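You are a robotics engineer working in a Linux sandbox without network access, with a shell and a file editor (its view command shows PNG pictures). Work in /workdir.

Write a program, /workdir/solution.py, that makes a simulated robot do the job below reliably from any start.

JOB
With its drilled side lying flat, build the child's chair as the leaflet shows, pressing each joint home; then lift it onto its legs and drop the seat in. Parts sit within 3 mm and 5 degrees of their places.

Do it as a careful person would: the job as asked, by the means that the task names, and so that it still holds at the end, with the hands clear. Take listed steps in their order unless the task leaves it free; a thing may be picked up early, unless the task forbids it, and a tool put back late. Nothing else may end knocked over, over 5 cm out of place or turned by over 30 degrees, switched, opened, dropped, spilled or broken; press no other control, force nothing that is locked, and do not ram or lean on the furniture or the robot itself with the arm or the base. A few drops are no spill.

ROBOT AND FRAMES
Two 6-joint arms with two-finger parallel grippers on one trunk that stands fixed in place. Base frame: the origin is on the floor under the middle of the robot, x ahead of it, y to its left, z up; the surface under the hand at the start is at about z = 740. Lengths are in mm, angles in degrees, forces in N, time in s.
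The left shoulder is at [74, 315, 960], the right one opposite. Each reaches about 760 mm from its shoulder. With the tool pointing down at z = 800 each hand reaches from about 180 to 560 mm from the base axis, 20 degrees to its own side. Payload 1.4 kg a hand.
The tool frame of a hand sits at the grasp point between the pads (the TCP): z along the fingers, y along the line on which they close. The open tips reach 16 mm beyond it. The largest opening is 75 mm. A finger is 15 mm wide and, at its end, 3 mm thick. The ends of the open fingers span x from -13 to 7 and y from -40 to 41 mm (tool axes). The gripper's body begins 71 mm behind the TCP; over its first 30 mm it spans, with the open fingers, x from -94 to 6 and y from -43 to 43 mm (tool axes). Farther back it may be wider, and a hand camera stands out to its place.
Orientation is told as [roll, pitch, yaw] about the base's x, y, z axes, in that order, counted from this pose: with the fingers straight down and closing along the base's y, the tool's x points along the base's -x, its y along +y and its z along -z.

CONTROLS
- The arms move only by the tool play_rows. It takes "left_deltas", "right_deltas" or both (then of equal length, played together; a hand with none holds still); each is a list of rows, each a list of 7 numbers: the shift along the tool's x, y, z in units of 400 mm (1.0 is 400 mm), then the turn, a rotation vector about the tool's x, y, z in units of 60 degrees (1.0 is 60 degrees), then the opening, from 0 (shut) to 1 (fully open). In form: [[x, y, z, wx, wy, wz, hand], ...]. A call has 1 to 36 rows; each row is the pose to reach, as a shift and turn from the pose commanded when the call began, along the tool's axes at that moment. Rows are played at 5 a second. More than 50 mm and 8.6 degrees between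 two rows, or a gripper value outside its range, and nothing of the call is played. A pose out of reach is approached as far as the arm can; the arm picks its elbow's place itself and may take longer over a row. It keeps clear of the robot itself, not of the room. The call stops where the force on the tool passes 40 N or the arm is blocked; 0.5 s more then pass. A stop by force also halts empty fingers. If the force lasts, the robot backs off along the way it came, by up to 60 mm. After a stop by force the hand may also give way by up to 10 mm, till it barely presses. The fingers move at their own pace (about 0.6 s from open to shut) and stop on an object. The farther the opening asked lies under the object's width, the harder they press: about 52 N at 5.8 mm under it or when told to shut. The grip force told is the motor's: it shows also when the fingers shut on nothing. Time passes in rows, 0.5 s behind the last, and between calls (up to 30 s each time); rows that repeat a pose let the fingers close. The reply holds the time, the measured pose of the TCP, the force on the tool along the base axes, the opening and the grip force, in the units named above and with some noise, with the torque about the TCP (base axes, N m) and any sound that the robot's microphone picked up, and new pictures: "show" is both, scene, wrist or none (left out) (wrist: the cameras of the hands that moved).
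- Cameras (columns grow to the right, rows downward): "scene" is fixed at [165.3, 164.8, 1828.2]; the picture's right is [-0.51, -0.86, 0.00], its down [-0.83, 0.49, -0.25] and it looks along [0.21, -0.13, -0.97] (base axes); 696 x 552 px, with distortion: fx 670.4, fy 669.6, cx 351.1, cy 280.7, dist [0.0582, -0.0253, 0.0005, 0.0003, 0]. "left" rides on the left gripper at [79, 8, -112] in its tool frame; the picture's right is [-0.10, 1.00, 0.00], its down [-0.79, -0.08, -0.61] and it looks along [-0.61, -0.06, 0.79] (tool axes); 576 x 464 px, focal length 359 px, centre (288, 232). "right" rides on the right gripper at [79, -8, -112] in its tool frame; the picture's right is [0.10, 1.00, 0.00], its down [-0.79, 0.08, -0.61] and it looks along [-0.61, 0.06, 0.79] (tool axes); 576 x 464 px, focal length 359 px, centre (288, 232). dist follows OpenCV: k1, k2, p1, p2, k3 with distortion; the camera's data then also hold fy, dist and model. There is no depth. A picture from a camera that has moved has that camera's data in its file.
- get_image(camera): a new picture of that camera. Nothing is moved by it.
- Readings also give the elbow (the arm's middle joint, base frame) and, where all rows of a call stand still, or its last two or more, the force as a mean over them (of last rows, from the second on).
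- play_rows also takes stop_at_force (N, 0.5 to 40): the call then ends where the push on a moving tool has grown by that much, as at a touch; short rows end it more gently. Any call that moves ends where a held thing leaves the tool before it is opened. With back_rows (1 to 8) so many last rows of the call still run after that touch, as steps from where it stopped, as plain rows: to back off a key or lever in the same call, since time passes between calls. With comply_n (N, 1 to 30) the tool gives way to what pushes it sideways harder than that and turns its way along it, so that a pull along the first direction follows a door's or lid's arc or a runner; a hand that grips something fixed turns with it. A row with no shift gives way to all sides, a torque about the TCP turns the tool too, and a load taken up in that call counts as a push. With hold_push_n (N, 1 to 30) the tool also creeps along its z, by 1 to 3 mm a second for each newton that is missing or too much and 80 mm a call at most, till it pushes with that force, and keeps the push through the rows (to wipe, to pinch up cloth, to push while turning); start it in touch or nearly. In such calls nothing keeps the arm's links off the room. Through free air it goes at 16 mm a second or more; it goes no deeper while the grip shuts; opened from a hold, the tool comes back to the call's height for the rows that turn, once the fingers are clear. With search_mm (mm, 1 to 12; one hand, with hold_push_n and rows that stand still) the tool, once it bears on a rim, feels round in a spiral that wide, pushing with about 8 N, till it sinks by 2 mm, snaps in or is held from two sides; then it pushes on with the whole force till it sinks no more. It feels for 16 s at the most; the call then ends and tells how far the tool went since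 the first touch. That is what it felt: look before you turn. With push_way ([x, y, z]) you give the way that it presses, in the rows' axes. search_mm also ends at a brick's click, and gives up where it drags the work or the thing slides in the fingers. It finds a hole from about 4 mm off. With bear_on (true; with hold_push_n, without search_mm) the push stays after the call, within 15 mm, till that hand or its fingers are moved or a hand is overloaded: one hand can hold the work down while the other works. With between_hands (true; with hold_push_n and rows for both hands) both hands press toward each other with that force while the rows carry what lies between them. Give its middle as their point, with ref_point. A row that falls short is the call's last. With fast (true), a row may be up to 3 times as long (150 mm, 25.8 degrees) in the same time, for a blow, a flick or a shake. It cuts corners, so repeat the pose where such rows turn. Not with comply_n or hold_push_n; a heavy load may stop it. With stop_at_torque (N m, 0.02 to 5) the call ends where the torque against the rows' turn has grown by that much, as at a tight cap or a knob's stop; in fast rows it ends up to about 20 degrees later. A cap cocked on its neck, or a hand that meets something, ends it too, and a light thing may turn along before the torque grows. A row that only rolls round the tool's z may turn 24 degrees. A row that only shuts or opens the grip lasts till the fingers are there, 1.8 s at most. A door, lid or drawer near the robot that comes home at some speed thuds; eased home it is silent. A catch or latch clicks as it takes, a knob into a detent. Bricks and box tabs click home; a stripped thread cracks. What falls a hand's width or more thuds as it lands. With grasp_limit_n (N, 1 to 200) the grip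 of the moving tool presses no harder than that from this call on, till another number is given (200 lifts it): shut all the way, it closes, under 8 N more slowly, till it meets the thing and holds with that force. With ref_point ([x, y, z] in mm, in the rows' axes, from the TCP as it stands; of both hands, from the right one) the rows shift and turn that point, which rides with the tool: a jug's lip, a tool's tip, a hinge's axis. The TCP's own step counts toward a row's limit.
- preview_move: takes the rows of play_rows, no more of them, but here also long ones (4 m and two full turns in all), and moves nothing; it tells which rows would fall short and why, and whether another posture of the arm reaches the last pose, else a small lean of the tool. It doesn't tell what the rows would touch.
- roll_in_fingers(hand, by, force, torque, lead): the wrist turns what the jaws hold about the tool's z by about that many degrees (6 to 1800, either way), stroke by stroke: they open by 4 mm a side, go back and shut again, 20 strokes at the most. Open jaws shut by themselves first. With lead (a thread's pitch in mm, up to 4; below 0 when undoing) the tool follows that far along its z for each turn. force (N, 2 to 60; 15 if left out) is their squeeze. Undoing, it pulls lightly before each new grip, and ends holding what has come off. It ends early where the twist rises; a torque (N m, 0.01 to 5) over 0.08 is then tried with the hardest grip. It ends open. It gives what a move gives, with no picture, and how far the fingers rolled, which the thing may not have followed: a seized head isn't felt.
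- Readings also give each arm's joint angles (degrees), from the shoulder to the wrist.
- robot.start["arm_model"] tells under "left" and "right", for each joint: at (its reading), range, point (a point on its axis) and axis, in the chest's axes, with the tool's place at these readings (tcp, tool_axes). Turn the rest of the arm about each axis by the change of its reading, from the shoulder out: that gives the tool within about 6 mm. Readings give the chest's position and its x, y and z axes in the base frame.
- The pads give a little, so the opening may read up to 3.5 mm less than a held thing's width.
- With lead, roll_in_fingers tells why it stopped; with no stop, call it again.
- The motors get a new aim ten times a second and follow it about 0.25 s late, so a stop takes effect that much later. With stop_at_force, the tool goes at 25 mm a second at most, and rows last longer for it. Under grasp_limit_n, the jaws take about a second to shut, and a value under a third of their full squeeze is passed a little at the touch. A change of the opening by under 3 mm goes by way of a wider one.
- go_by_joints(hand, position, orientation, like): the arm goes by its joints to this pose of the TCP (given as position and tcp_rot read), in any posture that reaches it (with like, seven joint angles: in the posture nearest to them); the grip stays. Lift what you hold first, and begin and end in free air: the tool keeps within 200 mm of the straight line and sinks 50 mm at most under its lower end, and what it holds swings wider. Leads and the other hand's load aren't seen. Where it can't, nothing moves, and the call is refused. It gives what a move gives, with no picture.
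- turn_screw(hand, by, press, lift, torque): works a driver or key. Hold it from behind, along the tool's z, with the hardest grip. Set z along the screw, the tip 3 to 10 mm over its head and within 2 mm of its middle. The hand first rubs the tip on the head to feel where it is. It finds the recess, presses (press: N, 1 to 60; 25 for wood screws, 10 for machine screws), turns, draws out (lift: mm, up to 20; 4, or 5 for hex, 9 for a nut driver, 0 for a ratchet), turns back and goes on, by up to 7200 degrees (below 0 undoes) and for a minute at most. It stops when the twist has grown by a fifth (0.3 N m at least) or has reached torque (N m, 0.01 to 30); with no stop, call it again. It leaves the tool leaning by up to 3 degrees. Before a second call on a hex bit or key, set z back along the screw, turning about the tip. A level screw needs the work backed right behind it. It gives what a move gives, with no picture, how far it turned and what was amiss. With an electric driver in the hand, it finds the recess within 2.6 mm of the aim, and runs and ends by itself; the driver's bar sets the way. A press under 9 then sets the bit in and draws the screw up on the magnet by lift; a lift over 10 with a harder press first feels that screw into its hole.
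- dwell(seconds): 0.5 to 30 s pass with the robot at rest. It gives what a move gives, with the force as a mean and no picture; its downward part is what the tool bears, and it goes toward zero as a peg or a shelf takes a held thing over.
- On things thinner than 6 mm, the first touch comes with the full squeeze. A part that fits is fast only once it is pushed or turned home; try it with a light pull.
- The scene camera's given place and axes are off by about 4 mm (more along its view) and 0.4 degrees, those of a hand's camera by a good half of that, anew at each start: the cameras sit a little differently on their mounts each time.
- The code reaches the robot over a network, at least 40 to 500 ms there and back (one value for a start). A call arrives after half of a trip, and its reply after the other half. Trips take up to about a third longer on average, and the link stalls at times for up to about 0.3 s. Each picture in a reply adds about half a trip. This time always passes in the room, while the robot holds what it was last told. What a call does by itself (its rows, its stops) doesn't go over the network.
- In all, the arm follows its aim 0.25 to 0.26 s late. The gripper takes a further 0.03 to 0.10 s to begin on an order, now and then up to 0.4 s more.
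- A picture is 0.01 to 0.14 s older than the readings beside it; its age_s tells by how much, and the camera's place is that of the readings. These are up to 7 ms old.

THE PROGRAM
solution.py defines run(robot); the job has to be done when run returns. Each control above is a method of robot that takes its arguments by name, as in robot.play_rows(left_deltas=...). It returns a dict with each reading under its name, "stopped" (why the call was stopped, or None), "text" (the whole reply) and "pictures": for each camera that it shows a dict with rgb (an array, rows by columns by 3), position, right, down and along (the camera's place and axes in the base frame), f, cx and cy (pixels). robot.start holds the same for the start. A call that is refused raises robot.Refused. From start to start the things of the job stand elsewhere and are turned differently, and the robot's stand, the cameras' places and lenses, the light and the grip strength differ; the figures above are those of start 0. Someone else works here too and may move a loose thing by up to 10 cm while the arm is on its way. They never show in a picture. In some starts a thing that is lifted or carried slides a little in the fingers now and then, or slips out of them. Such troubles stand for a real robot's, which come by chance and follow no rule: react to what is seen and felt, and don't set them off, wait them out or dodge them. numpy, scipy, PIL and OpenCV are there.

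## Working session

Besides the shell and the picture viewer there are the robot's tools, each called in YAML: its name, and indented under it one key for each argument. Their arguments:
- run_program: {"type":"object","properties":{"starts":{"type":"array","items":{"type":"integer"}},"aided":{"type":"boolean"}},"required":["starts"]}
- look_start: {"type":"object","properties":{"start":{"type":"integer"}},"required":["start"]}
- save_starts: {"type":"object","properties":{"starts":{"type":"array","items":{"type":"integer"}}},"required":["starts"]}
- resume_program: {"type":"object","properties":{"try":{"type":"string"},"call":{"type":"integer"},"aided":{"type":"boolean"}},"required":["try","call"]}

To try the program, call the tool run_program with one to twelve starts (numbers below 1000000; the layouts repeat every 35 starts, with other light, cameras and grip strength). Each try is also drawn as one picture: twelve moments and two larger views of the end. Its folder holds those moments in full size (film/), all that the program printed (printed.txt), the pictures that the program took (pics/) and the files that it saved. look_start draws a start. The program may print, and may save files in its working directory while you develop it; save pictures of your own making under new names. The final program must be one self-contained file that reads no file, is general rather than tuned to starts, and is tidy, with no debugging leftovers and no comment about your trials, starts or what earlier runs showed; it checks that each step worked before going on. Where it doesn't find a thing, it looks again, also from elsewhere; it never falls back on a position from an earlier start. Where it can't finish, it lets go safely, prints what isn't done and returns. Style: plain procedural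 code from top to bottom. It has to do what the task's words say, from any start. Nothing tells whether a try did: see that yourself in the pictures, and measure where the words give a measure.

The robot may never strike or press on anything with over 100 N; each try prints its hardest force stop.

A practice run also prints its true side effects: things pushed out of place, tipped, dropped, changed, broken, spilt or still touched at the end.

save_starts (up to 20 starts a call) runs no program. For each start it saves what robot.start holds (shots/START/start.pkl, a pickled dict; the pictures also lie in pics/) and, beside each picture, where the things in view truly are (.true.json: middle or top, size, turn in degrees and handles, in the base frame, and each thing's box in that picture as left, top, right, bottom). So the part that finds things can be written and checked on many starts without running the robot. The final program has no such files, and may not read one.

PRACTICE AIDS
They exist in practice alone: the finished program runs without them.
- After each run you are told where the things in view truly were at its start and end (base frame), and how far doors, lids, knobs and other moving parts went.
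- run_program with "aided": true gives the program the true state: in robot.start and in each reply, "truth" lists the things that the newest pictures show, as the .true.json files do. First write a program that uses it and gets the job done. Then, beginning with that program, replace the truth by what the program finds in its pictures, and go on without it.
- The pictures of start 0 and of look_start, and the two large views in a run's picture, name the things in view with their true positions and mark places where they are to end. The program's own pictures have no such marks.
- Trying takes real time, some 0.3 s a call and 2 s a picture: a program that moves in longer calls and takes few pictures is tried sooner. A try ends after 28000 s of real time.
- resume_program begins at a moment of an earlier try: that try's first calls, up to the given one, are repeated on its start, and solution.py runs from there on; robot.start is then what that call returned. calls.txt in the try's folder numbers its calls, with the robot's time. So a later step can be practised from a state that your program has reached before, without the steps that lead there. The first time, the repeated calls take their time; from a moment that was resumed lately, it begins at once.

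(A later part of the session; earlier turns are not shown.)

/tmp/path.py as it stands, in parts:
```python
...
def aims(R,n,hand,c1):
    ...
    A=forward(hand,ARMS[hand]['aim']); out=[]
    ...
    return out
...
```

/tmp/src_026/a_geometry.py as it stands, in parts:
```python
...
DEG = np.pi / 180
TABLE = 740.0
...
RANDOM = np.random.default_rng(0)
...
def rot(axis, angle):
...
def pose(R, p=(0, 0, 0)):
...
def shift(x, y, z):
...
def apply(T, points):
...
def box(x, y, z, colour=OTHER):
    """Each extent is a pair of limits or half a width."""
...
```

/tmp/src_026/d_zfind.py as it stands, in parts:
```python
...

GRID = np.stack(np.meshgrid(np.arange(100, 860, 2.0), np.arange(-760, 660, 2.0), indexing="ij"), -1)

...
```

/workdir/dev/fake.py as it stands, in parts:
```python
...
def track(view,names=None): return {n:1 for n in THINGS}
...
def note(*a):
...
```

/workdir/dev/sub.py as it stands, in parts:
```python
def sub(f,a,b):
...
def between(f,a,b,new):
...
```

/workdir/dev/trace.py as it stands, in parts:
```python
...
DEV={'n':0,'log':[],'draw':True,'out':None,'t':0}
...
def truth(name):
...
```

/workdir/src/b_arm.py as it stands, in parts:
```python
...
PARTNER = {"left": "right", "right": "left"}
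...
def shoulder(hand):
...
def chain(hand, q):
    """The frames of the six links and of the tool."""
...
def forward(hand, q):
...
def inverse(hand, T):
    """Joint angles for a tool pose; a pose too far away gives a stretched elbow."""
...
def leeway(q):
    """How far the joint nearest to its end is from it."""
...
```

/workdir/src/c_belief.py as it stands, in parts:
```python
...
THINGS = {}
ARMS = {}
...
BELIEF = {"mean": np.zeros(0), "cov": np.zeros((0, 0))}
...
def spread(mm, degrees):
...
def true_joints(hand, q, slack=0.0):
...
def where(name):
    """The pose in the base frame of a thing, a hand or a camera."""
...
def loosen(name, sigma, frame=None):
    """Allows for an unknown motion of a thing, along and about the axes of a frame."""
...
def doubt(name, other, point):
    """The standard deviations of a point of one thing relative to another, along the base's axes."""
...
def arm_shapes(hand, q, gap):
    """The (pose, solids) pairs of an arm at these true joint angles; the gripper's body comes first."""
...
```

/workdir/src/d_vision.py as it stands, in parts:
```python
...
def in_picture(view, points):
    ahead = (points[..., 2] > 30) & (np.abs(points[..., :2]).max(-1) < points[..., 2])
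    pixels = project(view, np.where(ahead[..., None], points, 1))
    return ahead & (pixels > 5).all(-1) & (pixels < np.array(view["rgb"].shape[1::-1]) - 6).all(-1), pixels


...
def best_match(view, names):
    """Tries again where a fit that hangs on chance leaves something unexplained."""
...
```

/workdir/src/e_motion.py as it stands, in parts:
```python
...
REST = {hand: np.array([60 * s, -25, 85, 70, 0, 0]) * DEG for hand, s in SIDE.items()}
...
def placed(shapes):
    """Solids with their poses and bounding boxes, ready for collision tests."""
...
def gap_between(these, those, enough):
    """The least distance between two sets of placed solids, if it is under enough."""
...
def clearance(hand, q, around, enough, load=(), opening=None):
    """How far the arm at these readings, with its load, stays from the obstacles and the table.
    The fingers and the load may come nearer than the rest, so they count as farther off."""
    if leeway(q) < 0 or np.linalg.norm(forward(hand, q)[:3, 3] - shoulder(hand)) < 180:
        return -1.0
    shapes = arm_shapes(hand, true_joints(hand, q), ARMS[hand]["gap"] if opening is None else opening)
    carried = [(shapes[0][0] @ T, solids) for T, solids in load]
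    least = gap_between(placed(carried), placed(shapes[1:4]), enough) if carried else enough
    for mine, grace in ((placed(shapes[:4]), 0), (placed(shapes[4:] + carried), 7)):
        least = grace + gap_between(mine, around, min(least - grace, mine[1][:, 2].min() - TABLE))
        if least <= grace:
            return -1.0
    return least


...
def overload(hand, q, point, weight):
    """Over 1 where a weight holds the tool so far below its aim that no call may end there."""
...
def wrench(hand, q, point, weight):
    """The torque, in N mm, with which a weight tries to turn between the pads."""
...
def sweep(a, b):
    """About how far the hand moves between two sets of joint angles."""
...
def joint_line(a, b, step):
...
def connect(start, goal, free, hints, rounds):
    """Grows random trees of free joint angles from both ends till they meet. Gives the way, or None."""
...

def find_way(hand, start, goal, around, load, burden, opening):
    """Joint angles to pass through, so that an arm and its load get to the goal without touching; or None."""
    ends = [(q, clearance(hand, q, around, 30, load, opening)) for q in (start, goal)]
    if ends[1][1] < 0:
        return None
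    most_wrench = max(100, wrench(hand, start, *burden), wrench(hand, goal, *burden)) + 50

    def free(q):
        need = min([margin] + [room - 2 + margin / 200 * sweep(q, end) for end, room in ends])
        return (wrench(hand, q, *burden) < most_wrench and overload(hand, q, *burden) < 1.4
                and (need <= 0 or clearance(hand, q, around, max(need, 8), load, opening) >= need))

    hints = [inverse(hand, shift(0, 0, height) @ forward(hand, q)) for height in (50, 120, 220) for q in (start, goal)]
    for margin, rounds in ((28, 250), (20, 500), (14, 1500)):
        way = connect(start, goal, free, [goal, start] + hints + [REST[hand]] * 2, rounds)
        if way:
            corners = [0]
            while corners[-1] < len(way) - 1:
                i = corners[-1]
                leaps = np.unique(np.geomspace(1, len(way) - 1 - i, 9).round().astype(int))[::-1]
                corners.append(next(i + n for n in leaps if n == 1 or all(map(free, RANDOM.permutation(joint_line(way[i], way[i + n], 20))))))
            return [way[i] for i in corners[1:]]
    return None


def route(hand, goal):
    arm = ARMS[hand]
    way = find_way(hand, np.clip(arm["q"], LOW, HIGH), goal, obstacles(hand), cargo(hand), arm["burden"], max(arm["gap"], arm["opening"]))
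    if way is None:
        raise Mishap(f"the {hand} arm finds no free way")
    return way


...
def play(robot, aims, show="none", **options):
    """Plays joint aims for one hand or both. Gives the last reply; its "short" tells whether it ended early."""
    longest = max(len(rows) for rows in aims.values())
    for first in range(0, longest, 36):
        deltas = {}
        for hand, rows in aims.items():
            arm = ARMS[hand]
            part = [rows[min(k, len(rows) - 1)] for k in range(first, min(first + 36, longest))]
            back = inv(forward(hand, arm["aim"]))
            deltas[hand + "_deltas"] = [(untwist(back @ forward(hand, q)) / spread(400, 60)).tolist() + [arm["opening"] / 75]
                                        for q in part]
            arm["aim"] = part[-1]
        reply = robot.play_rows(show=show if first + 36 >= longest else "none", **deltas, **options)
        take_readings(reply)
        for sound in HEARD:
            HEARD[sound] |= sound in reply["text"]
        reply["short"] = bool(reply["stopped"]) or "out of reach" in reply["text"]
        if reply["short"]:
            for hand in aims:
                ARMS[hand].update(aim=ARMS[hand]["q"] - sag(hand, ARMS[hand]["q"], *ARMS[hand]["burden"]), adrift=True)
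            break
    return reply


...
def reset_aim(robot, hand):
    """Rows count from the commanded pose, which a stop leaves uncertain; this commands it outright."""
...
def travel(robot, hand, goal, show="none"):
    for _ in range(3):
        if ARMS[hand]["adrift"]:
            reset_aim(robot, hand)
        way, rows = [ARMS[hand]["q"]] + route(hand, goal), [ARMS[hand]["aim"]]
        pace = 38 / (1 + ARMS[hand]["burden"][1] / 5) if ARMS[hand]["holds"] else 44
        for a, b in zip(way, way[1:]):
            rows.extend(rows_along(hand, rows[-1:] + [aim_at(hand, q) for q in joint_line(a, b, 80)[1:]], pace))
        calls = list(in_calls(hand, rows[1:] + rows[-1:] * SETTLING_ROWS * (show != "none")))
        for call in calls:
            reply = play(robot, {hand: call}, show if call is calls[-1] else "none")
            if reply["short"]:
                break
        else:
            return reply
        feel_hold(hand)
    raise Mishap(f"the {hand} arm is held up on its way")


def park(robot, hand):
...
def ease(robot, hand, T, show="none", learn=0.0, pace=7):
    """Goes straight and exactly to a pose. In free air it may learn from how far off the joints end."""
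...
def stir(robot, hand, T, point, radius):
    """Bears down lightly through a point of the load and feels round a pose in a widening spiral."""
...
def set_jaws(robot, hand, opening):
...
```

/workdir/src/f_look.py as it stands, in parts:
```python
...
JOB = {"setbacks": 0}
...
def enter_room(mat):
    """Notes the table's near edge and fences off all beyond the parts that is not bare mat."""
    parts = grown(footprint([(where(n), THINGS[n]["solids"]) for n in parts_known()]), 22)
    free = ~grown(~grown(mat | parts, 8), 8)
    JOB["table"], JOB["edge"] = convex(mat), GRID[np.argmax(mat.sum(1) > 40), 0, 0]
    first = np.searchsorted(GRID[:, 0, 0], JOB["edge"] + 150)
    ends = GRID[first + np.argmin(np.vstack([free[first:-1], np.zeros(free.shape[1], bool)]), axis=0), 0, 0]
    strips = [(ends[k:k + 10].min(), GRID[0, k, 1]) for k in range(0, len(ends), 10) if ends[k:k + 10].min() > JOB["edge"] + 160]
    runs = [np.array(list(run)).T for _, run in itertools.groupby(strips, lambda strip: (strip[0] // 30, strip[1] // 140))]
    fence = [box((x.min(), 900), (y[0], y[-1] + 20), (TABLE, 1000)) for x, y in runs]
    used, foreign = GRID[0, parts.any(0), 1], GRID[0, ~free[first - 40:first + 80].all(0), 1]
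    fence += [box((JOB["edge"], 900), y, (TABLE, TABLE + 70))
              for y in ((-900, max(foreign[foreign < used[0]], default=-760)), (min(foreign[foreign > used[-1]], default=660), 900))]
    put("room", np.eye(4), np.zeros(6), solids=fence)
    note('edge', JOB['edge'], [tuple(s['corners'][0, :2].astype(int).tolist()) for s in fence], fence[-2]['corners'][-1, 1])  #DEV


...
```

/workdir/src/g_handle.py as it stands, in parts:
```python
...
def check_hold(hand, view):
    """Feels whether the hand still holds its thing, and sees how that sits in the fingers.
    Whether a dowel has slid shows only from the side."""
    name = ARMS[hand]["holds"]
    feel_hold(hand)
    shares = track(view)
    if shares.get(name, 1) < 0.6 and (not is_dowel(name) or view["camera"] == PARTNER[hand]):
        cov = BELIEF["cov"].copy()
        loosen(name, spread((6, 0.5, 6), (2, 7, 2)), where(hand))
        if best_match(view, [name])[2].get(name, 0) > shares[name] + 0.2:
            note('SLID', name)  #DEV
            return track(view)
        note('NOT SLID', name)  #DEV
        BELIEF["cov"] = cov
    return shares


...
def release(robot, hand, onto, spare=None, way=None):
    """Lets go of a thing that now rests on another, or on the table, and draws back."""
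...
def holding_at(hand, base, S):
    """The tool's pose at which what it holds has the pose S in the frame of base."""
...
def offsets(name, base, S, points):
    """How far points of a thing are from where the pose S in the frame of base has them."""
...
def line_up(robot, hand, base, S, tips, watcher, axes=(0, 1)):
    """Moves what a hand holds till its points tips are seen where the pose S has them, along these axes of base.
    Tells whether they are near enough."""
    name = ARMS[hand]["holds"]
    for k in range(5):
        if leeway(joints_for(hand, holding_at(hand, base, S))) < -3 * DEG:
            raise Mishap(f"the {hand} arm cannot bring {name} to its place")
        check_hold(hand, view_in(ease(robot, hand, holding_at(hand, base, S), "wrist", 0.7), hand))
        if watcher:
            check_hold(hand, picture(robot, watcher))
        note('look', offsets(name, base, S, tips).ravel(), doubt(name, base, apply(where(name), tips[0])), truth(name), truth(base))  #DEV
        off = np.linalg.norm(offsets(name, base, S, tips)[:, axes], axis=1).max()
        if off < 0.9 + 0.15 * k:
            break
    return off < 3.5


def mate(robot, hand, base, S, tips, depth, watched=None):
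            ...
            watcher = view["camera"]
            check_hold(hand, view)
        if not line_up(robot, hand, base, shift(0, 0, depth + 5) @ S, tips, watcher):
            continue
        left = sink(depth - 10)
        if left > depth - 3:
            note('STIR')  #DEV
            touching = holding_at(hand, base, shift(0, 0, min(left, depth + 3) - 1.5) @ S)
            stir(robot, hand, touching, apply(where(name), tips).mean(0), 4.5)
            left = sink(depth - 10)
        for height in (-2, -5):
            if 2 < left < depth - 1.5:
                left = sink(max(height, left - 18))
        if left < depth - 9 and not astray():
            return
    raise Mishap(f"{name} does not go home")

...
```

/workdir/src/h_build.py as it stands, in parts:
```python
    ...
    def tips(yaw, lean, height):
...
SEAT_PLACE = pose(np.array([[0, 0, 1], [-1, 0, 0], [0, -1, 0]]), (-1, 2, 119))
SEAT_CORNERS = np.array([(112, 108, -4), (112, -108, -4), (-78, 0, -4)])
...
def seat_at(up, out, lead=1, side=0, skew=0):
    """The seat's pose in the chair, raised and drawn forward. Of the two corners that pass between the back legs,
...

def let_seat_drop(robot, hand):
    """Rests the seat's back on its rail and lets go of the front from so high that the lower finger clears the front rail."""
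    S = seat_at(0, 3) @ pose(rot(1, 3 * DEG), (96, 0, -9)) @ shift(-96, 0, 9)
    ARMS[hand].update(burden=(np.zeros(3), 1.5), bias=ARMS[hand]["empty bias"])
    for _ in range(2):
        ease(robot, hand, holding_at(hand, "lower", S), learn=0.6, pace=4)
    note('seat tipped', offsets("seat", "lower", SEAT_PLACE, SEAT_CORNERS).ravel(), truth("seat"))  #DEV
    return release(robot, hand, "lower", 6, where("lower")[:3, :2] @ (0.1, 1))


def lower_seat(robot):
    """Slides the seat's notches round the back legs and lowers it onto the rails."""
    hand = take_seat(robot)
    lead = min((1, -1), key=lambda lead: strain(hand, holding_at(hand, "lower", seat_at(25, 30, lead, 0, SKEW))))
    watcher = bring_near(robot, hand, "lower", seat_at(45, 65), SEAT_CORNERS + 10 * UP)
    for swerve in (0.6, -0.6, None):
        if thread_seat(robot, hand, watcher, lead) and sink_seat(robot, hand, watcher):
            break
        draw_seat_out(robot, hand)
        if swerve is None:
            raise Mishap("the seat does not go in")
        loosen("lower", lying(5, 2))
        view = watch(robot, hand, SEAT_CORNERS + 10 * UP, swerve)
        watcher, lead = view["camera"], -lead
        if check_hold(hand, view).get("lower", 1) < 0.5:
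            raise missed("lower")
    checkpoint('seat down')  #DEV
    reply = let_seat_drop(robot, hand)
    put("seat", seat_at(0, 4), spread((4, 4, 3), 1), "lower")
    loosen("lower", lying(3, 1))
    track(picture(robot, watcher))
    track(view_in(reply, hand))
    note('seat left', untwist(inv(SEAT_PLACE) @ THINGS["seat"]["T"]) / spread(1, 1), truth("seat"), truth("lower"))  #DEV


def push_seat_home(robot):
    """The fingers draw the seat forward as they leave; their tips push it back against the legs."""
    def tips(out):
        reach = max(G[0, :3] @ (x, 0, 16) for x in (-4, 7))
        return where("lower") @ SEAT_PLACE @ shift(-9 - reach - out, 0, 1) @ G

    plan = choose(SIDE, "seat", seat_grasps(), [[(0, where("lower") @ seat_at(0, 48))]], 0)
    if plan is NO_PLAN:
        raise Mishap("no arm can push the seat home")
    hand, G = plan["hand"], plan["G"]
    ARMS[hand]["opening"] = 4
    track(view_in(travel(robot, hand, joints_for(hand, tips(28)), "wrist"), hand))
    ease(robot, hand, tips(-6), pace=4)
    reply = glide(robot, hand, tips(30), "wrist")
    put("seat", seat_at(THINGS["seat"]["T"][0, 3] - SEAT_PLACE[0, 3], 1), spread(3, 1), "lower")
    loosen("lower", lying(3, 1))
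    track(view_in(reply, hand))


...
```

```bash
cd /workdir; cp -r src /tmp/src_027; python3 - <<'F'
exec(open('/workdir/dev/sub.py').read())
sub('d_vision','ahead = (points[..., 2] > 30)','ahead = (points[..., 2] > 60)')
sub('d_zfind','np.arange(100, 860, 2.0)','np.arange(100, 1000, 2.0)')
sub('f_look','''    """Notes the table's near edge and fences off all beyond the parts that is not bare mat."""''','''    """Notes the table's near edge and fences off the wall behind it and all beyond the parts that is not bare mat."""''')
sub('f_look','''    fence = [box((x.min(), 900), (y[0], y[-1] + 20), (TABLE, 1000)) for x, y in runs]
''','''    wall = GRID[mat.sum(1) > 40, 0, 0][-1] - 10
    fence = [box((wall, wall + 300), 1200, (TABLE, 2000))]
    fence += [box((x.min(), wall), (y[0], y[-1] + 20), (TABLE, 1000)) for x, y in runs if x.min() < wall - 10]
''')
sub('f_look','''fence += [box((JOB["edge"], 900), y, (TABLE, TABLE + 70))''','''fence += [box((JOB["edge"], wall), y, (TABLE, TABLE + 70))''')
sub('e_motion','''    if leeway(q) < 0 or np.linalg.norm(forward(hand, q)[:3, 3] - shoulder(hand)) < 180:
        return -1.0
    shapes = arm_shapes(hand, true_joints(hand, q), ARMS[hand]["gap"] if opening is None else opening)
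    carried = [(shapes[0][0] @ T, solids) for T, solids in load]
    least = gap_between(placed(carried), placed(shapes[1:4]), enough) if carried else enough
''','''    wrist, tcp = ((T[:3, 3] - shoulder(hand)) @ rot(2, q[0]) for T in chain(hand, q)[5:])
    if leeway(q) < 0 or wrist[0] < 60 or np.linalg.norm(tcp) < 180:
        return -1.0
    shapes = arm_shapes(hand, true_joints(hand, q), ARMS[hand]["gap"] if opening is None else opening)
    carried = [(shapes[0][0] @ T, solids) for T, solids in load]
    least = gap_between(placed(carried), placed(shapes[1:4]), enough) if carried else enough
    if q[2] > 115 * DEG:
        least = gap_between(placed(shapes[:1]), placed(shapes[3:4]), least)
''')
between('e_motion','''def find_way(''','''def route(''','''def shortened(way, free):
    """The corners that are left of a way when all are cut that can be."""
    way = np.vstack([way[0]] + [joint_line(a, b, 21)[1:] for a, b in zip(way, way[1:])])
    corners = [0]
    while corners[-1] < len(way) - 1:
        i = corners[-1]
        leaps = np.unique(np.geomspace(1, len(way) - 1 - i, 9).round().astype(int))[::-1]
        corners.append(next(i + n for n in leaps if n == 1 or all(map(free, RANDOM.permutation(joint_line(way[i], way[i + n], 20))))))
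    return way[corners]


def find_way(hand, start, goal, around, load, burden, opening):
    """Joint angles to pass through, so that an arm and its load get to the goal without touching; or None."""
    ends = [(q, clearance(hand, q, around, 30, load, opening)) for q in (start, goal)]
    if ends[1][1] < 0:
        return None
    most_wrench = max(100, wrench(hand, start, *burden), wrench(hand, goal, *burden)) + 50

    def free(q):
        need = min([margin] + [room - 2 + margin / 200 * sweep(q, end) for end, room in ends])
        return (wrench(hand, q, *burden) < most_wrench and overload(hand, q, *burden) < 1.4
                and (need <= 0 or clearance(hand, q, around, max(need, 8), load, opening) >= need))

    hints = [inverse(hand, shift(0, 0, height) @ forward(hand, q)) for height in (50, 120, 220) for q in (start, goal)]
    for margin, rounds in ((28, 250), (20, 500), (14, 1500)):
        way = connect(start, goal, free, [goal, start] + hints + [REST[hand]] * 2, rounds)
        if way:
            ways = [shortened(way, free)]
            if len(ways[0]) > 2:
                ways.append(shortened(ways[0][::-1], free)[::-1])
            return list(min(ways, key=lambda way: (sweep(way[:-1], way[1:]) + 100).sum())[1:])
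    return None


''')
sub('e_motion','''    longest = max(len(rows) for rows in aims.values())
''','''    for hand in aims:
        if ARMS[hand]["adrift"]:
            reset_aim(robot, hand)
    longest = max(len(rows) for rows in aims.values())
''')
sub('e_motion','''        if ARMS[hand]["adrift"]:
            reset_aim(robot, hand)
        way, rows''','''        way, rows''')
sub('g_handle','''stir(robot, hand, touching, apply(where(name), tips).mean(0), 4.5)''','''stir(robot, hand, touching, apply(where(name), tips).mean(0), 4.5 + attempt)''')
sub('g_handle','''    return off < 3.5
''','''    return off < 3.5 and doubt(name, base, apply(where(name), tips[0]))[:2].max() < 4
''')
sub('g_handle','''        cov = BELIEF["cov"].copy()
        loosen(name, spread((6, 0.5, 6), (2, 7, 2)), where(hand))
        if best_match(view, [name])[2].get(name, 0) > shares[name] + 0.2:
            note('SLID', name)  #DEV
            return track(view)
        note('NOT SLID', name)  #DEV
        BELIEF["cov"] = cov
''','''        cov, was, fits = BELIEF["cov"].copy(), THINGS[name]["T"], []
        loosen(name, spread((6, 0.5, 6), (2, 7, 2)), where(hand))
        for turn in (0, 12, -12, 24, -24, 36, -36) if view["camera"] == PARTNER[hand] else (0,):
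            THINGS[name]["T"] = pose(rot(1, turn * DEG)) @ was
            fits.append((best_match(view, [name])[2].get(name, 0) - 0.25 * bool(turn), THINGS[name]["T"]))
            if fits[-1][0] > 0.7:
                break
        share, THINGS[name]["T"] = max(fits, key=lambda fit: fit[0])
        if share > shares[name] + 0.2:
            note('SLID', name, [round(fit[0], 2) for fit in fits])  #DEV
            return track(view)
        note('NOT SLID', name)  #DEV
        BELIEF["cov"], THINGS[name]["T"] = cov, was
''')
between('h_build','def let_seat_drop(','def lower_seat(','''def let_seat_drop(robot, hand):
    """Rests the seat's back on its rail and opens the fingers so high up that the lower one cannot strike the front rail.
    Then it eases the front down on that finger and draws it out."""
    def tipped(degrees):
        return holding_at(hand, "lower", seat_at(0, 3) @ pose(rot(1, degrees * DEG), (96, 0, -9)) @ shift(-96, 0, 9))

    ARMS[hand].update(burden=(np.zeros(3), 1.5), bias=ARMS[hand]["empty bias"])
    for _ in range(2):
        ease(robot, hand, tipped(5), learn=0.6, pace=4)
    note('seat tipped', offsets("seat", "lower", SEAT_PLACE, SEAT_CORNERS).ravel(), truth("seat"))  #DEV
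    set_jaws(robot, hand, ARMS[hand]["width"] + 6)
    ease(robot, hand, tipped(3), pace=2)
    note('seat eased', offsets("seat", "lower", SEAT_PLACE, SEAT_CORNERS).ravel(), truth("seat"))  #DEV
    return release(robot, hand, "lower", 6, where("lower")[:3, :2] @ (0.1, 1))


''')
sub('h_build','''    hand, G = plan["hand"], plan["G"]
    ARMS[hand]["opening"] = 4
''','''    hand, G = plan["hand"], plan["G"]
    park(robot, PARTNER[hand])
    ARMS[hand]["opening"] = 4
''')
F
sed -n 1,12p dev/sub.py; grep -n "def route" src/e_motion.py; grep -n "def lower_seat" src/h_build.py; sed -n 60,150p src/d_zfind.py
```

```text
def sub(f,a,b):
    f='/workdir/'+(f if '.' in f else f'src/{f}.py'); s=open(f).read(); assert s.count(a)==1,(f,a,s.count(a)); open(f,'w').write(s.replace(a,b))
def between(f,a,b,new):
    f='/workdir/'+(f if '.' in f else f'src/{f}.py'); s=open(f).read(); assert s.count(a)==1,(f,a,s.count(a)); i=s.index(a); j=s.index(b,i+1) if b else len(s); open(f,'w').write(s[:i]+new+s[j:])
144:def route(hand, goal):
498:def lower_seat(robot):
        for (solids, _), values in zip(parts, maps):
            body = footprint([(pose(rot(2, yaw)) @ rest, solids)], (2 * half + 1,) * 2, np.full(2, -2.0 * half))
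            rim = grown(body, 4) & ~body
            kernel = (body / body.sum() - 0.4 * rim / rim.sum()) / len(parts)
            score = score + cv2.filter2D(values, -1, kernel.astype(np.float32)) * allowed
        best_yaw[score > best] = yaw
        best = np.maximum(best, score)
    poses, least = [], max(0.3, 0.7 * best.max())
    while best.max() > least and len(poses) < 5:
        cell = np.unravel_index(best.argmax(), best.shape)
        poses.append((best[cell], pose(rot(2, best_yaw[cell]), (*GRID[cell], 0)) @ rest))
        best[np.linalg.norm(GRID - GRID[cell], axis=2) < 30] = 0
        best[footprint([(poses[-1][1], solids) for solids, _ in parts])] = 0
    return poses


def covered(views, parts, T):
    """The evidence that a thing covers in the views, and how many pixels that is."""
    total = np.zeros(2)
    for solids, layers in parts:
        for view, layer in zip(views, layers):
            mask = silhouette(view, [(T, solids)]) & ~view["hidden"]
            total += np.array([cv2.mean(layer, mask)[0], 1]) * cv2.countNonZero(mask)
    return total


def best_fit(views, name, rests, turn, allowed, tilt=0):
    """The pose, out of those that the rests give, in which a thing explains the views best, or None."""
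    solids = [s for s in THINGS[name]["solids"] if s["colour"] != OTHER][:1 if name == "tray" else 4]
    parts = [([s for s in solids if min(s["colour"], PALE) == colour], [evidence(view, name, colour) for view in views])
             for colour in {min(s["colour"], PALE) for s in solids}]
    size = max(s["radius"] for s in solids)
    fits = []
    for rest in rests:
        for promise, T in likely_poses(views, parts, rest, turn, allowed):
            score = covered(views, parts, T)
            for step in np.geomspace(10, 1, 250 if tilt else 120):
                v = RANDOM.normal(size=6) * (1, 1, tilt, tilt / size, tilt / size, 1 / size) * step * RANDOM.integers(0, 2, 6)
                other = pose(twist(v)[:3, :3] @ T[:3, :3], T[:3, 3] + v[:3])
                score, T = max((score, T), (covered(views, parts, other), other), key=lambda pair: pair[0][0])
            note('    cand', name, T[:3, 3], heading(T) / DEG, promise, score[0], score[0] / (score[1] + 1))  #DEV
            if score[0] > (0.3, 0.6)[len(solids) > 1] * score[1] + 10:
                fits.append((promise * score[0] ** 2 / score[1], T))
    return max(fits, key=lambda fit: fit[0])[1] if fits else None


def best_slide(views, name, reach):
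    """The pose, slid and turned on the table, in which a tall assembly explains the views best."""
    T, marks = where(name), {DARK: [], PALE: []}
    pivot = apply(T, heft(name)[0])
    for S, solids in cargo(name):
        for s in solids:
            if s["colour"] in marks and solids is not DOWEL:
                marks[s["colour"]].extend(apply(T @ S, 0.15 * s["middle"] + 0.85 * s["points"][::11]) - pivot)
    layers = [(view, np.array(points), evidence(view, name, colour)) for view in views for colour, points in marks.items()]
    best = np.zeros((1, 3))
    for width, count in ((1, 20000), (0.1, 100), (0.03, 100)):
        moves = np.repeat(best, count, axis=0)
        moves += RANDOM.uniform(-width, width, moves.shape) * (reach, reach, reach / 250)
        turnings, score = Rotation.from_rotvec(moves * UP).as_matrix(), 0
        for view, points, layer in layers:
            moved = np.einsum("nij,mj->nmi", turnings, points) + (pivot + moves * (1 - UP))[:, None]
            seen, pixels = in_picture(view, apply(inv(view["T"]), moved))
            score += (sample(layer * ~view["hidden"], pixels) * seen).sum(1)
        best = moves[np.argsort(-score)[:30]]
    return pose(rot(2, best[0, 2]), pivot + best[0] * (1 - UP)) @ shift(*-pivot) @ T


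def merged_scene(replies):
    """One scene view out of those of several replies, with the arms left out where possible."""
    rgb = weight = 0
    for reply in replies:
        take_readings(reply)
        view = make_view("scene", reply["pictures"]["scene"])
        shown = ~view["hidden"][..., None] + np.float32(1e-4)
        rgb, weight = rgb + shown * view["rgb"], weight + shown
    return dict(view, hidden=weight[..., 0] < 1, **sorted_pixels("scene", rgb / weight))


def mat_map(views):
    """Where any of the views shows the bare mat."""
    mat = np.zeros(GRID.shape[:2], bool)
    for view in views:
        values, seen = slice_at(view, view["green"].astype(np.float32), TABLE)
        mat |= ~grown(~(seen & (values > 0.5)), 2)
    return grown(mat, 2)
```

```bash
cd /workdir && ls && wc -l src/*.py && cat src/i_run.py && cat dev/mk.sh dev/final.sh dev/full.py
```

```text
__pycache__
dev
pics
runs
shots
solution.py
src
start0
v
   140 src/a_geometry.py
   105 src/b_arm.py
   173 src/c_belief.py
   280 src/d_vision.py
   147 src/d_zfind.py
   310 src/e_motion.py
   242 src/f_look.py
   379 src/g_handle.py
   557 src/h_build.py
   102 src/i_run.py
  2435 total
# ---------------------------------------------------------------- the whole job

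TRIES = 6


def reachable(hand, poses):
    """The first of these poses to which a hand can take what it holds."""
    around = obstacles(hand, parked=True)
    for T in poses:
        tools = [holding_at(hand, None, shift(0, 0, z) @ T) for z in (0, 45)]
        if all(strain(hand, P) < 1 and crowding(hand, P, around, ARMS[hand]["gap"] + SPARE) < np.inf for P in tools):
            return T
    raise Mishap(f"the {hand} hand finds no place for what it holds")


def put_back(robot, hand):
    """Returns what a hand holds to where it came from, or lays it near there."""
    name, (base, S) = ARMS[hand]["holds"], ARMS[hand]["source"]
    if apart(where(name), where(base) @ S)[0] < 15:
        release(robot, hand, base)
        return
    glide(robot, hand, shift(0, 0, 35) @ where(hand), pace=8)
    park(robot, PARTNER[hand])
    if base is None:
        spots = (shift(x, y, 0) @ pose(rot(2, yaw) @ S[:3, :3], S[:3, 3])
                 for x, y, yaw in RANDOM.normal(size=(600, 3)) * np.linspace((10, 10, 0.1), (200, 200, 2), 600))
        set_down(robot, hand, S if name == "seat" else reachable(hand, itertools.chain([S], free_spots(name, spots, 15))))
        return
    if is_dowel(name):
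        S = inv(where(base)) @ reachable(hand, (where(base) @ S @ turn for turn in turns(24)))
    mate(robot, hand, base, S, [(0, 0, -20)], 26 if base.startswith("rail") else 16)
    release(robot, hand, base)


def empty_hand(robot, hand):
    """Puts back what a hand still holds, or notes that it is gone, and gets the fingers clear."""
    arm = ARMS[hand]
    if has_lost(hand):
        attach(arm["holds"], None)
        THINGS[arm["holds"]]["lost"] = True
        arm.update(holds=None, burden=NO_BURDEN)
    if arm["holds"]:
        put_back(robot, hand)
    arm["bias"] = np.zeros(6)
    if clearance(hand, arm["q"], obstacles(hand), 18) < 18:
        if arm["opening"] == 0:
            set_jaws(robot, hand, arm["gap"] + 12)
        draw_back(robot, hand)


def persist(robot, step, *arguments):
    """Does a step; where it goes amiss, takes stock and tries again. Tells whether it got done."""
    note('STEP', step.__name__, arguments)  #DEV
    for JOB["setbacks"] in range(TRIES):
        try:
            if JOB["setbacks"]:
                for hand in SIDE:
                    empty_hand(robot, hand)
            if JOB["setbacks"] or any(thing["suspect"] for thing in THINGS.values()):
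                note('REVIEW', [n for n in THINGS if THINGS[n]["suspect"]])  #DEV
                review(robot)
            step(robot, *arguments)
            checkpoint(step.__name__)  #DEV
            return True
        except (Mishap, robot.Refused) as trouble:
            print(f"Setback: {trouble}.")
            note('SETBACK', step.__name__, arguments, trouble); checkpoint('setback')  #DEV
    return False


def stand_back(robot):
    """Puts down what the hands still hold and takes them out of the way."""
    for move, hand in itertools.product((empty_hand, empty_hand, park), SIDE):
        try:
            move(robot, hand)
        except (Mishap, robot.Refused) as trouble:
            print(f"While standing back: {trouble}.")


def run(robot):
    stages = [("lay out the drilled side", lay_out_side, [()]),
              ("put six dowels in it", fit_dowel, [(k, False) for k in (5, 4, 1, 3, 0, 2)]),
              ("press on the seat rails", fit_rail, [(0,), (1,)]),
              ("press on the stretchers", fit_rail, [(2,), (3,)]),
              ("press on the back rails", fit_rail, [(5,), (4,)]),
              ("put six dowels in the rails", fit_dowel, [(k, True) for k in (5, 4, 1, 3, 0, 2)]),
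              ("put on the second side", fit_upper, [()]),
              ("press its joints home", press_joints, [()]),
              ("lift the chair onto its legs", stand_up, [()]),
              ("drop the seat in", drop_seat_in, [()])]
    try:
        survey(robot)
    except (Mishap, robot.Refused) as trouble:
        print(f"Not done: the whole job ({trouble}).")
        return
    try:
        while stages and all(persist(robot, stages[0][1], *arguments) for arguments in stages[0][2]):
            stages.pop(0)
    finally:
        stand_back(robot)
    undone = [words for words, _, _ in stages] + ["press home a joint that was heard to come apart"] * HEARD["pop"]
    print("Not done: " + "; ".join(undone) + "." if undone else "The chair stands, with its seat in.")
#!/bin/bash
# usage: mk.sh experiment.py
cd /workdir; (echo 'import os; os.environ["OMP_NUM_THREADS"]=os.environ["OPENBLAS_NUM_THREADS"]="1"'; cat src/[a-y]_*.py dev/trace.py dev/$1; cat <<'F'

def run(robot):
    import traceback
    t0=_time.time()
    try: main(Logged(robot))
    except Exception: note(traceback.format_exc()); print(traceback.format_exc()[-500:])
    finally:
        note('wall',_time.time()-t0,'cpu',_time.process_time()); checkpoint('end'); _pk.dump((robot.start,DEV['log']),open('log.pkl','wb'))
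F
) > solution.py; python3 -m py_compile solution.py
#!/bin/bash
cd /workdir; cat src/[a-y]_*.py | grep -v '#DEV' > /tmp/final.py && python3 - <<'F'
import re
s=open('/tmp/final.py').read().rstrip()+'\n'
open('/workdir/solution.py','w').write(s)
F
python3 -m py_compile solution.py && ! grep -n -E "note\(|checkpoint|truth|DEV" solution.py; wc solution.py
main = run
```

```bash
cd /workdir && cat src/a_geometry.py src/b_arm.py
```

```text
"""Builds the child's chair on its side, stands it on its legs and drops the seat in.

One Kalman filter holds the places of all parts and the errors of the arms and cameras. It is
fed by matching the parts' outlines with the edges in the pictures. Lengths are mm, angles rad.
"""
import contextlib
import itertools

import cv2
import numpy as np
from scipy.spatial import ConvexHull
from scipy.spatial.transform import Rotation

DEG = np.pi / 180
TABLE = 740.0
UP = np.array([0.0, 0.0, 1.0])
RANDOM = np.random.default_rng(0)


class Mishap(Exception):
    """A step did not work out."""


# ---------------------------------------------------------------- geometry


def rot(axis, angle):
    c, s = np.cos(angle), np.sin(angle)
    if axis == 0:
        return np.array([[1, 0, 0], [0, c, -s], [0, s, c]])
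    if axis == 1:
        return np.array([[c, 0, s], [0, 1, 0], [-s, 0, c]])
    return np.array([[c, -s, 0], [s, c, 0], [0, 0, 1]])


def pose(R, p=(0, 0, 0)):
    T = np.eye(4)
    T[:3, :3], T[:3, 3] = R, p
    return T


def shift(x, y, z):
    T = np.eye(4)
    T[:3, 3] = x, y, z
    return T


def turns(n):
    """A full turn about z in n equal steps."""
    return [pose(rot(2, 2 * np.pi * k / n)) for k in range(n)]


def inv(T):
    return pose(T[:3, :3].T, -T[:3, :3].T @ T[:3, 3])


def apply(T, points):
    return np.asarray(points, float) @ T[:3, :3].T + T[:3, 3]


def twist(v):
    """The pose that a shift v[:3] and a rotation vector v[3:] make."""
    return pose(cv2.Rodrigues(np.array(v[3:], float))[0], v[:3])


def untwist(T):
    return np.r_[T[:3, 3], Rotation.from_matrix(T[:3, :3]).as_rotvec()]


def adjoint(T):
    """Carries a small motion from the frame T into the frame that T is given in."""
    x, y, z = T[:3, 3]
    A = np.zeros((6, 6))
    A[:3, :3] = A[3:, 3:] = T[:3, :3]
    A[:3, 3:] = np.array([[0, -z, y], [z, 0, -x], [-y, x, 0]]) @ T[:3, :3]
    return A


def apart(A, B):
    """Distance and angle between two poses."""
    v = untwist(inv(A) @ B)
    return np.linalg.norm(v[:3]), np.linalg.norm(v[3:])


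def heading(T):
    return np.arctan2(T[1, 0], T[0, 0])


def wrapped(angle, period=2 * np.pi):
    return (angle + period / 2) % period - period / 2


# ---------------------------------------------------------------- shapes

MAT, DARK, PALE, CARD, OTHER = range(5)


def solid(corners, colour):
    """A convex body: its faces, its edges and points strung along these."""
    corners = np.array(corners, float)
    planes = np.unique(ConvexHull(corners).equations.round(5) + 0.0, axis=0)
    on = np.abs(corners @ planes[:, :3].T + planes[:, 3]) < 0.03
    edges, points = [], []
    for a, b in itertools.combinations(range(len(planes)), 2):
        ends = np.flatnonzero(on[:, a] & on[:, b])
        if len(ends) == 2:
            p, q = corners[ends]
            edges.append((*ends, a, b))
            points.append(np.linspace(p, q, min(int(np.linalg.norm(q - p) / 7), 60) + 2))
    middle = corners.mean(0)
    return {"corners": corners, "planes": planes, "edges": np.array(edges), "colour": colour,
            "points": np.unique(np.vstack(points), axis=0), "middle": middle,
            "radius": np.linalg.norm(corners - middle, axis=1).max()}


def box(x, y, z, colour=OTHER):
    """Each extent is a pair of limits or half a width."""
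    return solid(list(itertools.product(*[e if np.ndim(e) else (-e, e) for e in (x, y, z)])), colour)


def turned(profile, colour, x=0, y=0):
    """A round body from (radius, height) pairs."""
    return solid([(x + r * np.cos(a), y + r * np.sin(a), z)
                  for r, z in profile for a in np.arange(12) * np.pi / 6], colour)


# A side frame: x from the feet to the top of the back, y towards the chair's front.
FRAME = [box(200, (-110, -82.1), 9, DARK), box((-200, -10), (82.1, 110), 9, DARK),
         box((-46.1, -10.1), 82.1, (-7, 8.1), PALE), box((-154.8, -135.2), 82.1, (-7.8, 7.2), DARK)]
HOLES = np.array([(-28, 96), (-28, -96), (-115, 96), (-115, -96), (85, -96), (168, -96)], float)
RAIL_WIDTHS = (36, 36, 18, 18, 48, 48)
RAILS = {w: [box(w / 2, 9, 110, PALE if w == 36 else DARK)] for w in RAIL_WIDTHS}
DOWEL = [turned([(3, -20), (4.05, -18.5), (4.05, 18.5), (3, 20)], PALE)]
SOCKETS = np.array(list(itertools.product((-45, 0, 45), (-48, -16, 16, 48))), float)
TRAY = [box(65, 68, (3.5, 4.8), CARD)] + [turned([(9, 4), (9, 21)], CARD, x, y) for x, y in SOCKETS]
# The seat: x towards the chair's back, the origin in the middle of its top.
SEAT = [solid([(x, s * y, z) for x, y in ((-112, 123), (-107, 128), (83.5, 128)) for s in (-1, 1) for z in (-9, 0)], PALE),
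        box((83.5, 112), 108, (-9, 0), PALE), box(78, (92, 109), (-23, -9)), box(78, (-109, -92), (-23, -9))]
SEAT_STAND = [box(48, 55, (-69, -9))]

# ---------------------------------------------------------------- the arms

SIDE = {"left": 1, "right": -1}
PARTNER = {"left": "right", "right": "left"}
AXES = (2, 1, 1, 1, 0, 2)
LOW = np.array([-148, -88, 22, -88, -88, -118]) * DEG
HIGH = np.array([148, 118, 175, 88, 88, 118]) * DEG
STIFFNESS = np.array([80, 80, 80, 10, 10, 10]) * 1000.0
MOST_GIVE = np.array([9.5, 9.5, 9.5, 11.8, 11.8, 11.8]) * DEG
MOST_LAG = np.array([70, 14.5 * DEG])
TCP = np.array([44, 0, 166.3])
MASSES = ((1, 1.3, (0, 0, 132)), (2, 0.9, (-55, 0, 122)), (3, 0.45, (-30, 0, 55)),
          (4, 0.35, (0, 0, 10)), (5, 0.6, (10, 0, 75)))
LINKS = {1: [box(36, 36, (0, 230)), box(45, 48, (215, 305))],
         2: [box((-95, -25), 36, (-30, 280))],
         3: [box((-72, 32), 34, (-32, 42)), box((-102, 32), 32, (42, 106))],
         6: [box((-76, -12), 32, (-196, -101)), box((-94, 6), 48, (-101, -69)), box((-16, 100), 14, (-132, -114)),
             box((70, 104), 24, (-138, -104))]}
FINGERS = {s: [solid([(x, s * y, z) for x, z, thick in ((7, 16, 2.5), (-4, 16, 2.5), (7, -15, 7.5), (-30, -15, 7.5))
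                      for y in (0, thick)], OTHER),
               solid([(x, s * y, z) for x, z, thick in ((7, -15, 7.5), (-30, -15, 7.5), (7, -53, 24), (-66, -53, 24),
                                                        (7, -69, 24), (-80, -69, 24)) for y in (0, thick)], OTHER)]
           for s in (-1, 1)}
FINGERS[-1].append(box((-10, 8), (0, 38), (-76, -63)))
TRUNK = [box((-80, 160), 450, (795, 872)), box((-90, 14), 55, (872, 1700))]


def shoulder(hand):
    return np.array([60.0, 300 * SIDE[hand], 960])


def fingers(T, gap):
    return [(T @ shift(0, s * gap / 2, 0), FINGERS[s]) for s in (-1, 1)]


def chain(hand, q):
    """The frames of the six links and of the tool."""
    frames = [pose(rot(2, q[0]), shoulder(hand))]
    for k, offset in enumerate(((20, 0, 0), (0, 0, 264), (-60, 0, 245), (0, 0, 74), (0, 0, 0)), 1):
        frames.append(frames[-1] @ pose(rot(AXES[k], q[k]), offset))
    return frames + [frames[-1] @ shift(*TCP)]


def forward(hand, q):
    return chain(hand, q)[6]


def inverse(hand, T):
    """Joint angles for a tool pose; a pose too far away gives a stretched elbow."""
    w = T[:3, 3] - T[:3, :3] @ TCP - shoulder(hand)
    swing = np.arctan2(w[1], w[0])
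    M = rot(2, -swing) @ T[:3, :3]
    pitch = np.arctan2(M[0, 2], M[2, 2]) % (2 * np.pi)
    r, h = np.hypot(w[0], w[1]) - 20 - 74 * np.sin(pitch), w[2] - 74 * np.cos(pitch)
    fore = np.hypot(60, 245)
    bend = np.arccos(np.clip((r * r + h * h - 264 ** 2 - fore ** 2) / (2 * 264 * fore), -1, 1))
    upper = np.arctan2(r, h) - np.arctan2(fore * np.sin(bend), 264 + fore * np.cos(bend))
    elbow = bend + np.arctan2(60, 245)
    return np.array([swing, upper, elbow, pitch - upper - elbow,
                     -np.arcsin(np.clip(M[1, 2], -1, 1)), np.arctan2(M[1, 0], M[1, 1])])


def leeway(q):
    """How far the joint nearest to its end is from it."""
    return min((q - LOW).min(), (HIGH - q).min())


def screws(frames):
    """The small motion about the base's origin that each joint makes, as columns."""
    frames = np.array(frames[:6])
    axes, points = frames[np.arange(6), :3, AXES].T, frames[:, :3, 3].T
    return np.vstack([points[[1, 2, 0]] * axes[[2, 0, 1]] - points[[2, 0, 1]] * axes[[1, 2, 0]], axes])


def torques(frames, point, force):
    return screws(frames).T @ np.r_[force, np.cross(point, force)]


def error_terms(hand, q, slack):
    """The true joint angles are the readings plus these terms times an arm's unknowns:
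    offset, sag, backlash, scale error and a remainder that changes from move to move."""
    frames = chain(hand, q)
    motions, weight = screws(frames), np.zeros(6)
    for k, kg, centre in MASSES:
        x, y, _ = apply(frames[k], centre)
        weight[:k + 1] += kg * 0.00981 * np.dot((-1, -y, x), motions[2:5, :k + 1])
    return np.tile(np.eye(6), 5) * np.concatenate([np.ones(6), weight, np.clip(slack + weight / 0.05, -1, 1), q, np.ones(6)])


def camera_mount(hand):
    s = SIDE[hand]
    axes = [[-0.0975 * s, 0.9952, 0], [-0.7869, -0.0771 * s, -0.6123], [-0.6094, -0.0597 * s, 0.7906]]
    return pose(Rotation.from_matrix(np.transpose(axes)).as_matrix(), (79.1, 7.8 * s, -111.5))


def tool_pose(point, yaw, lean, roll=0.0):
    """Lean 0 points the fingers down, a quarter turn points them level along yaw."""
    return pose(rot(2, yaw) @ rot(1, np.pi - lean) @ rot(2, roll), point)


def bearing(hand, point):
    d = point - shoulder(hand)
    return np.arctan2(d[1], d[0])
```

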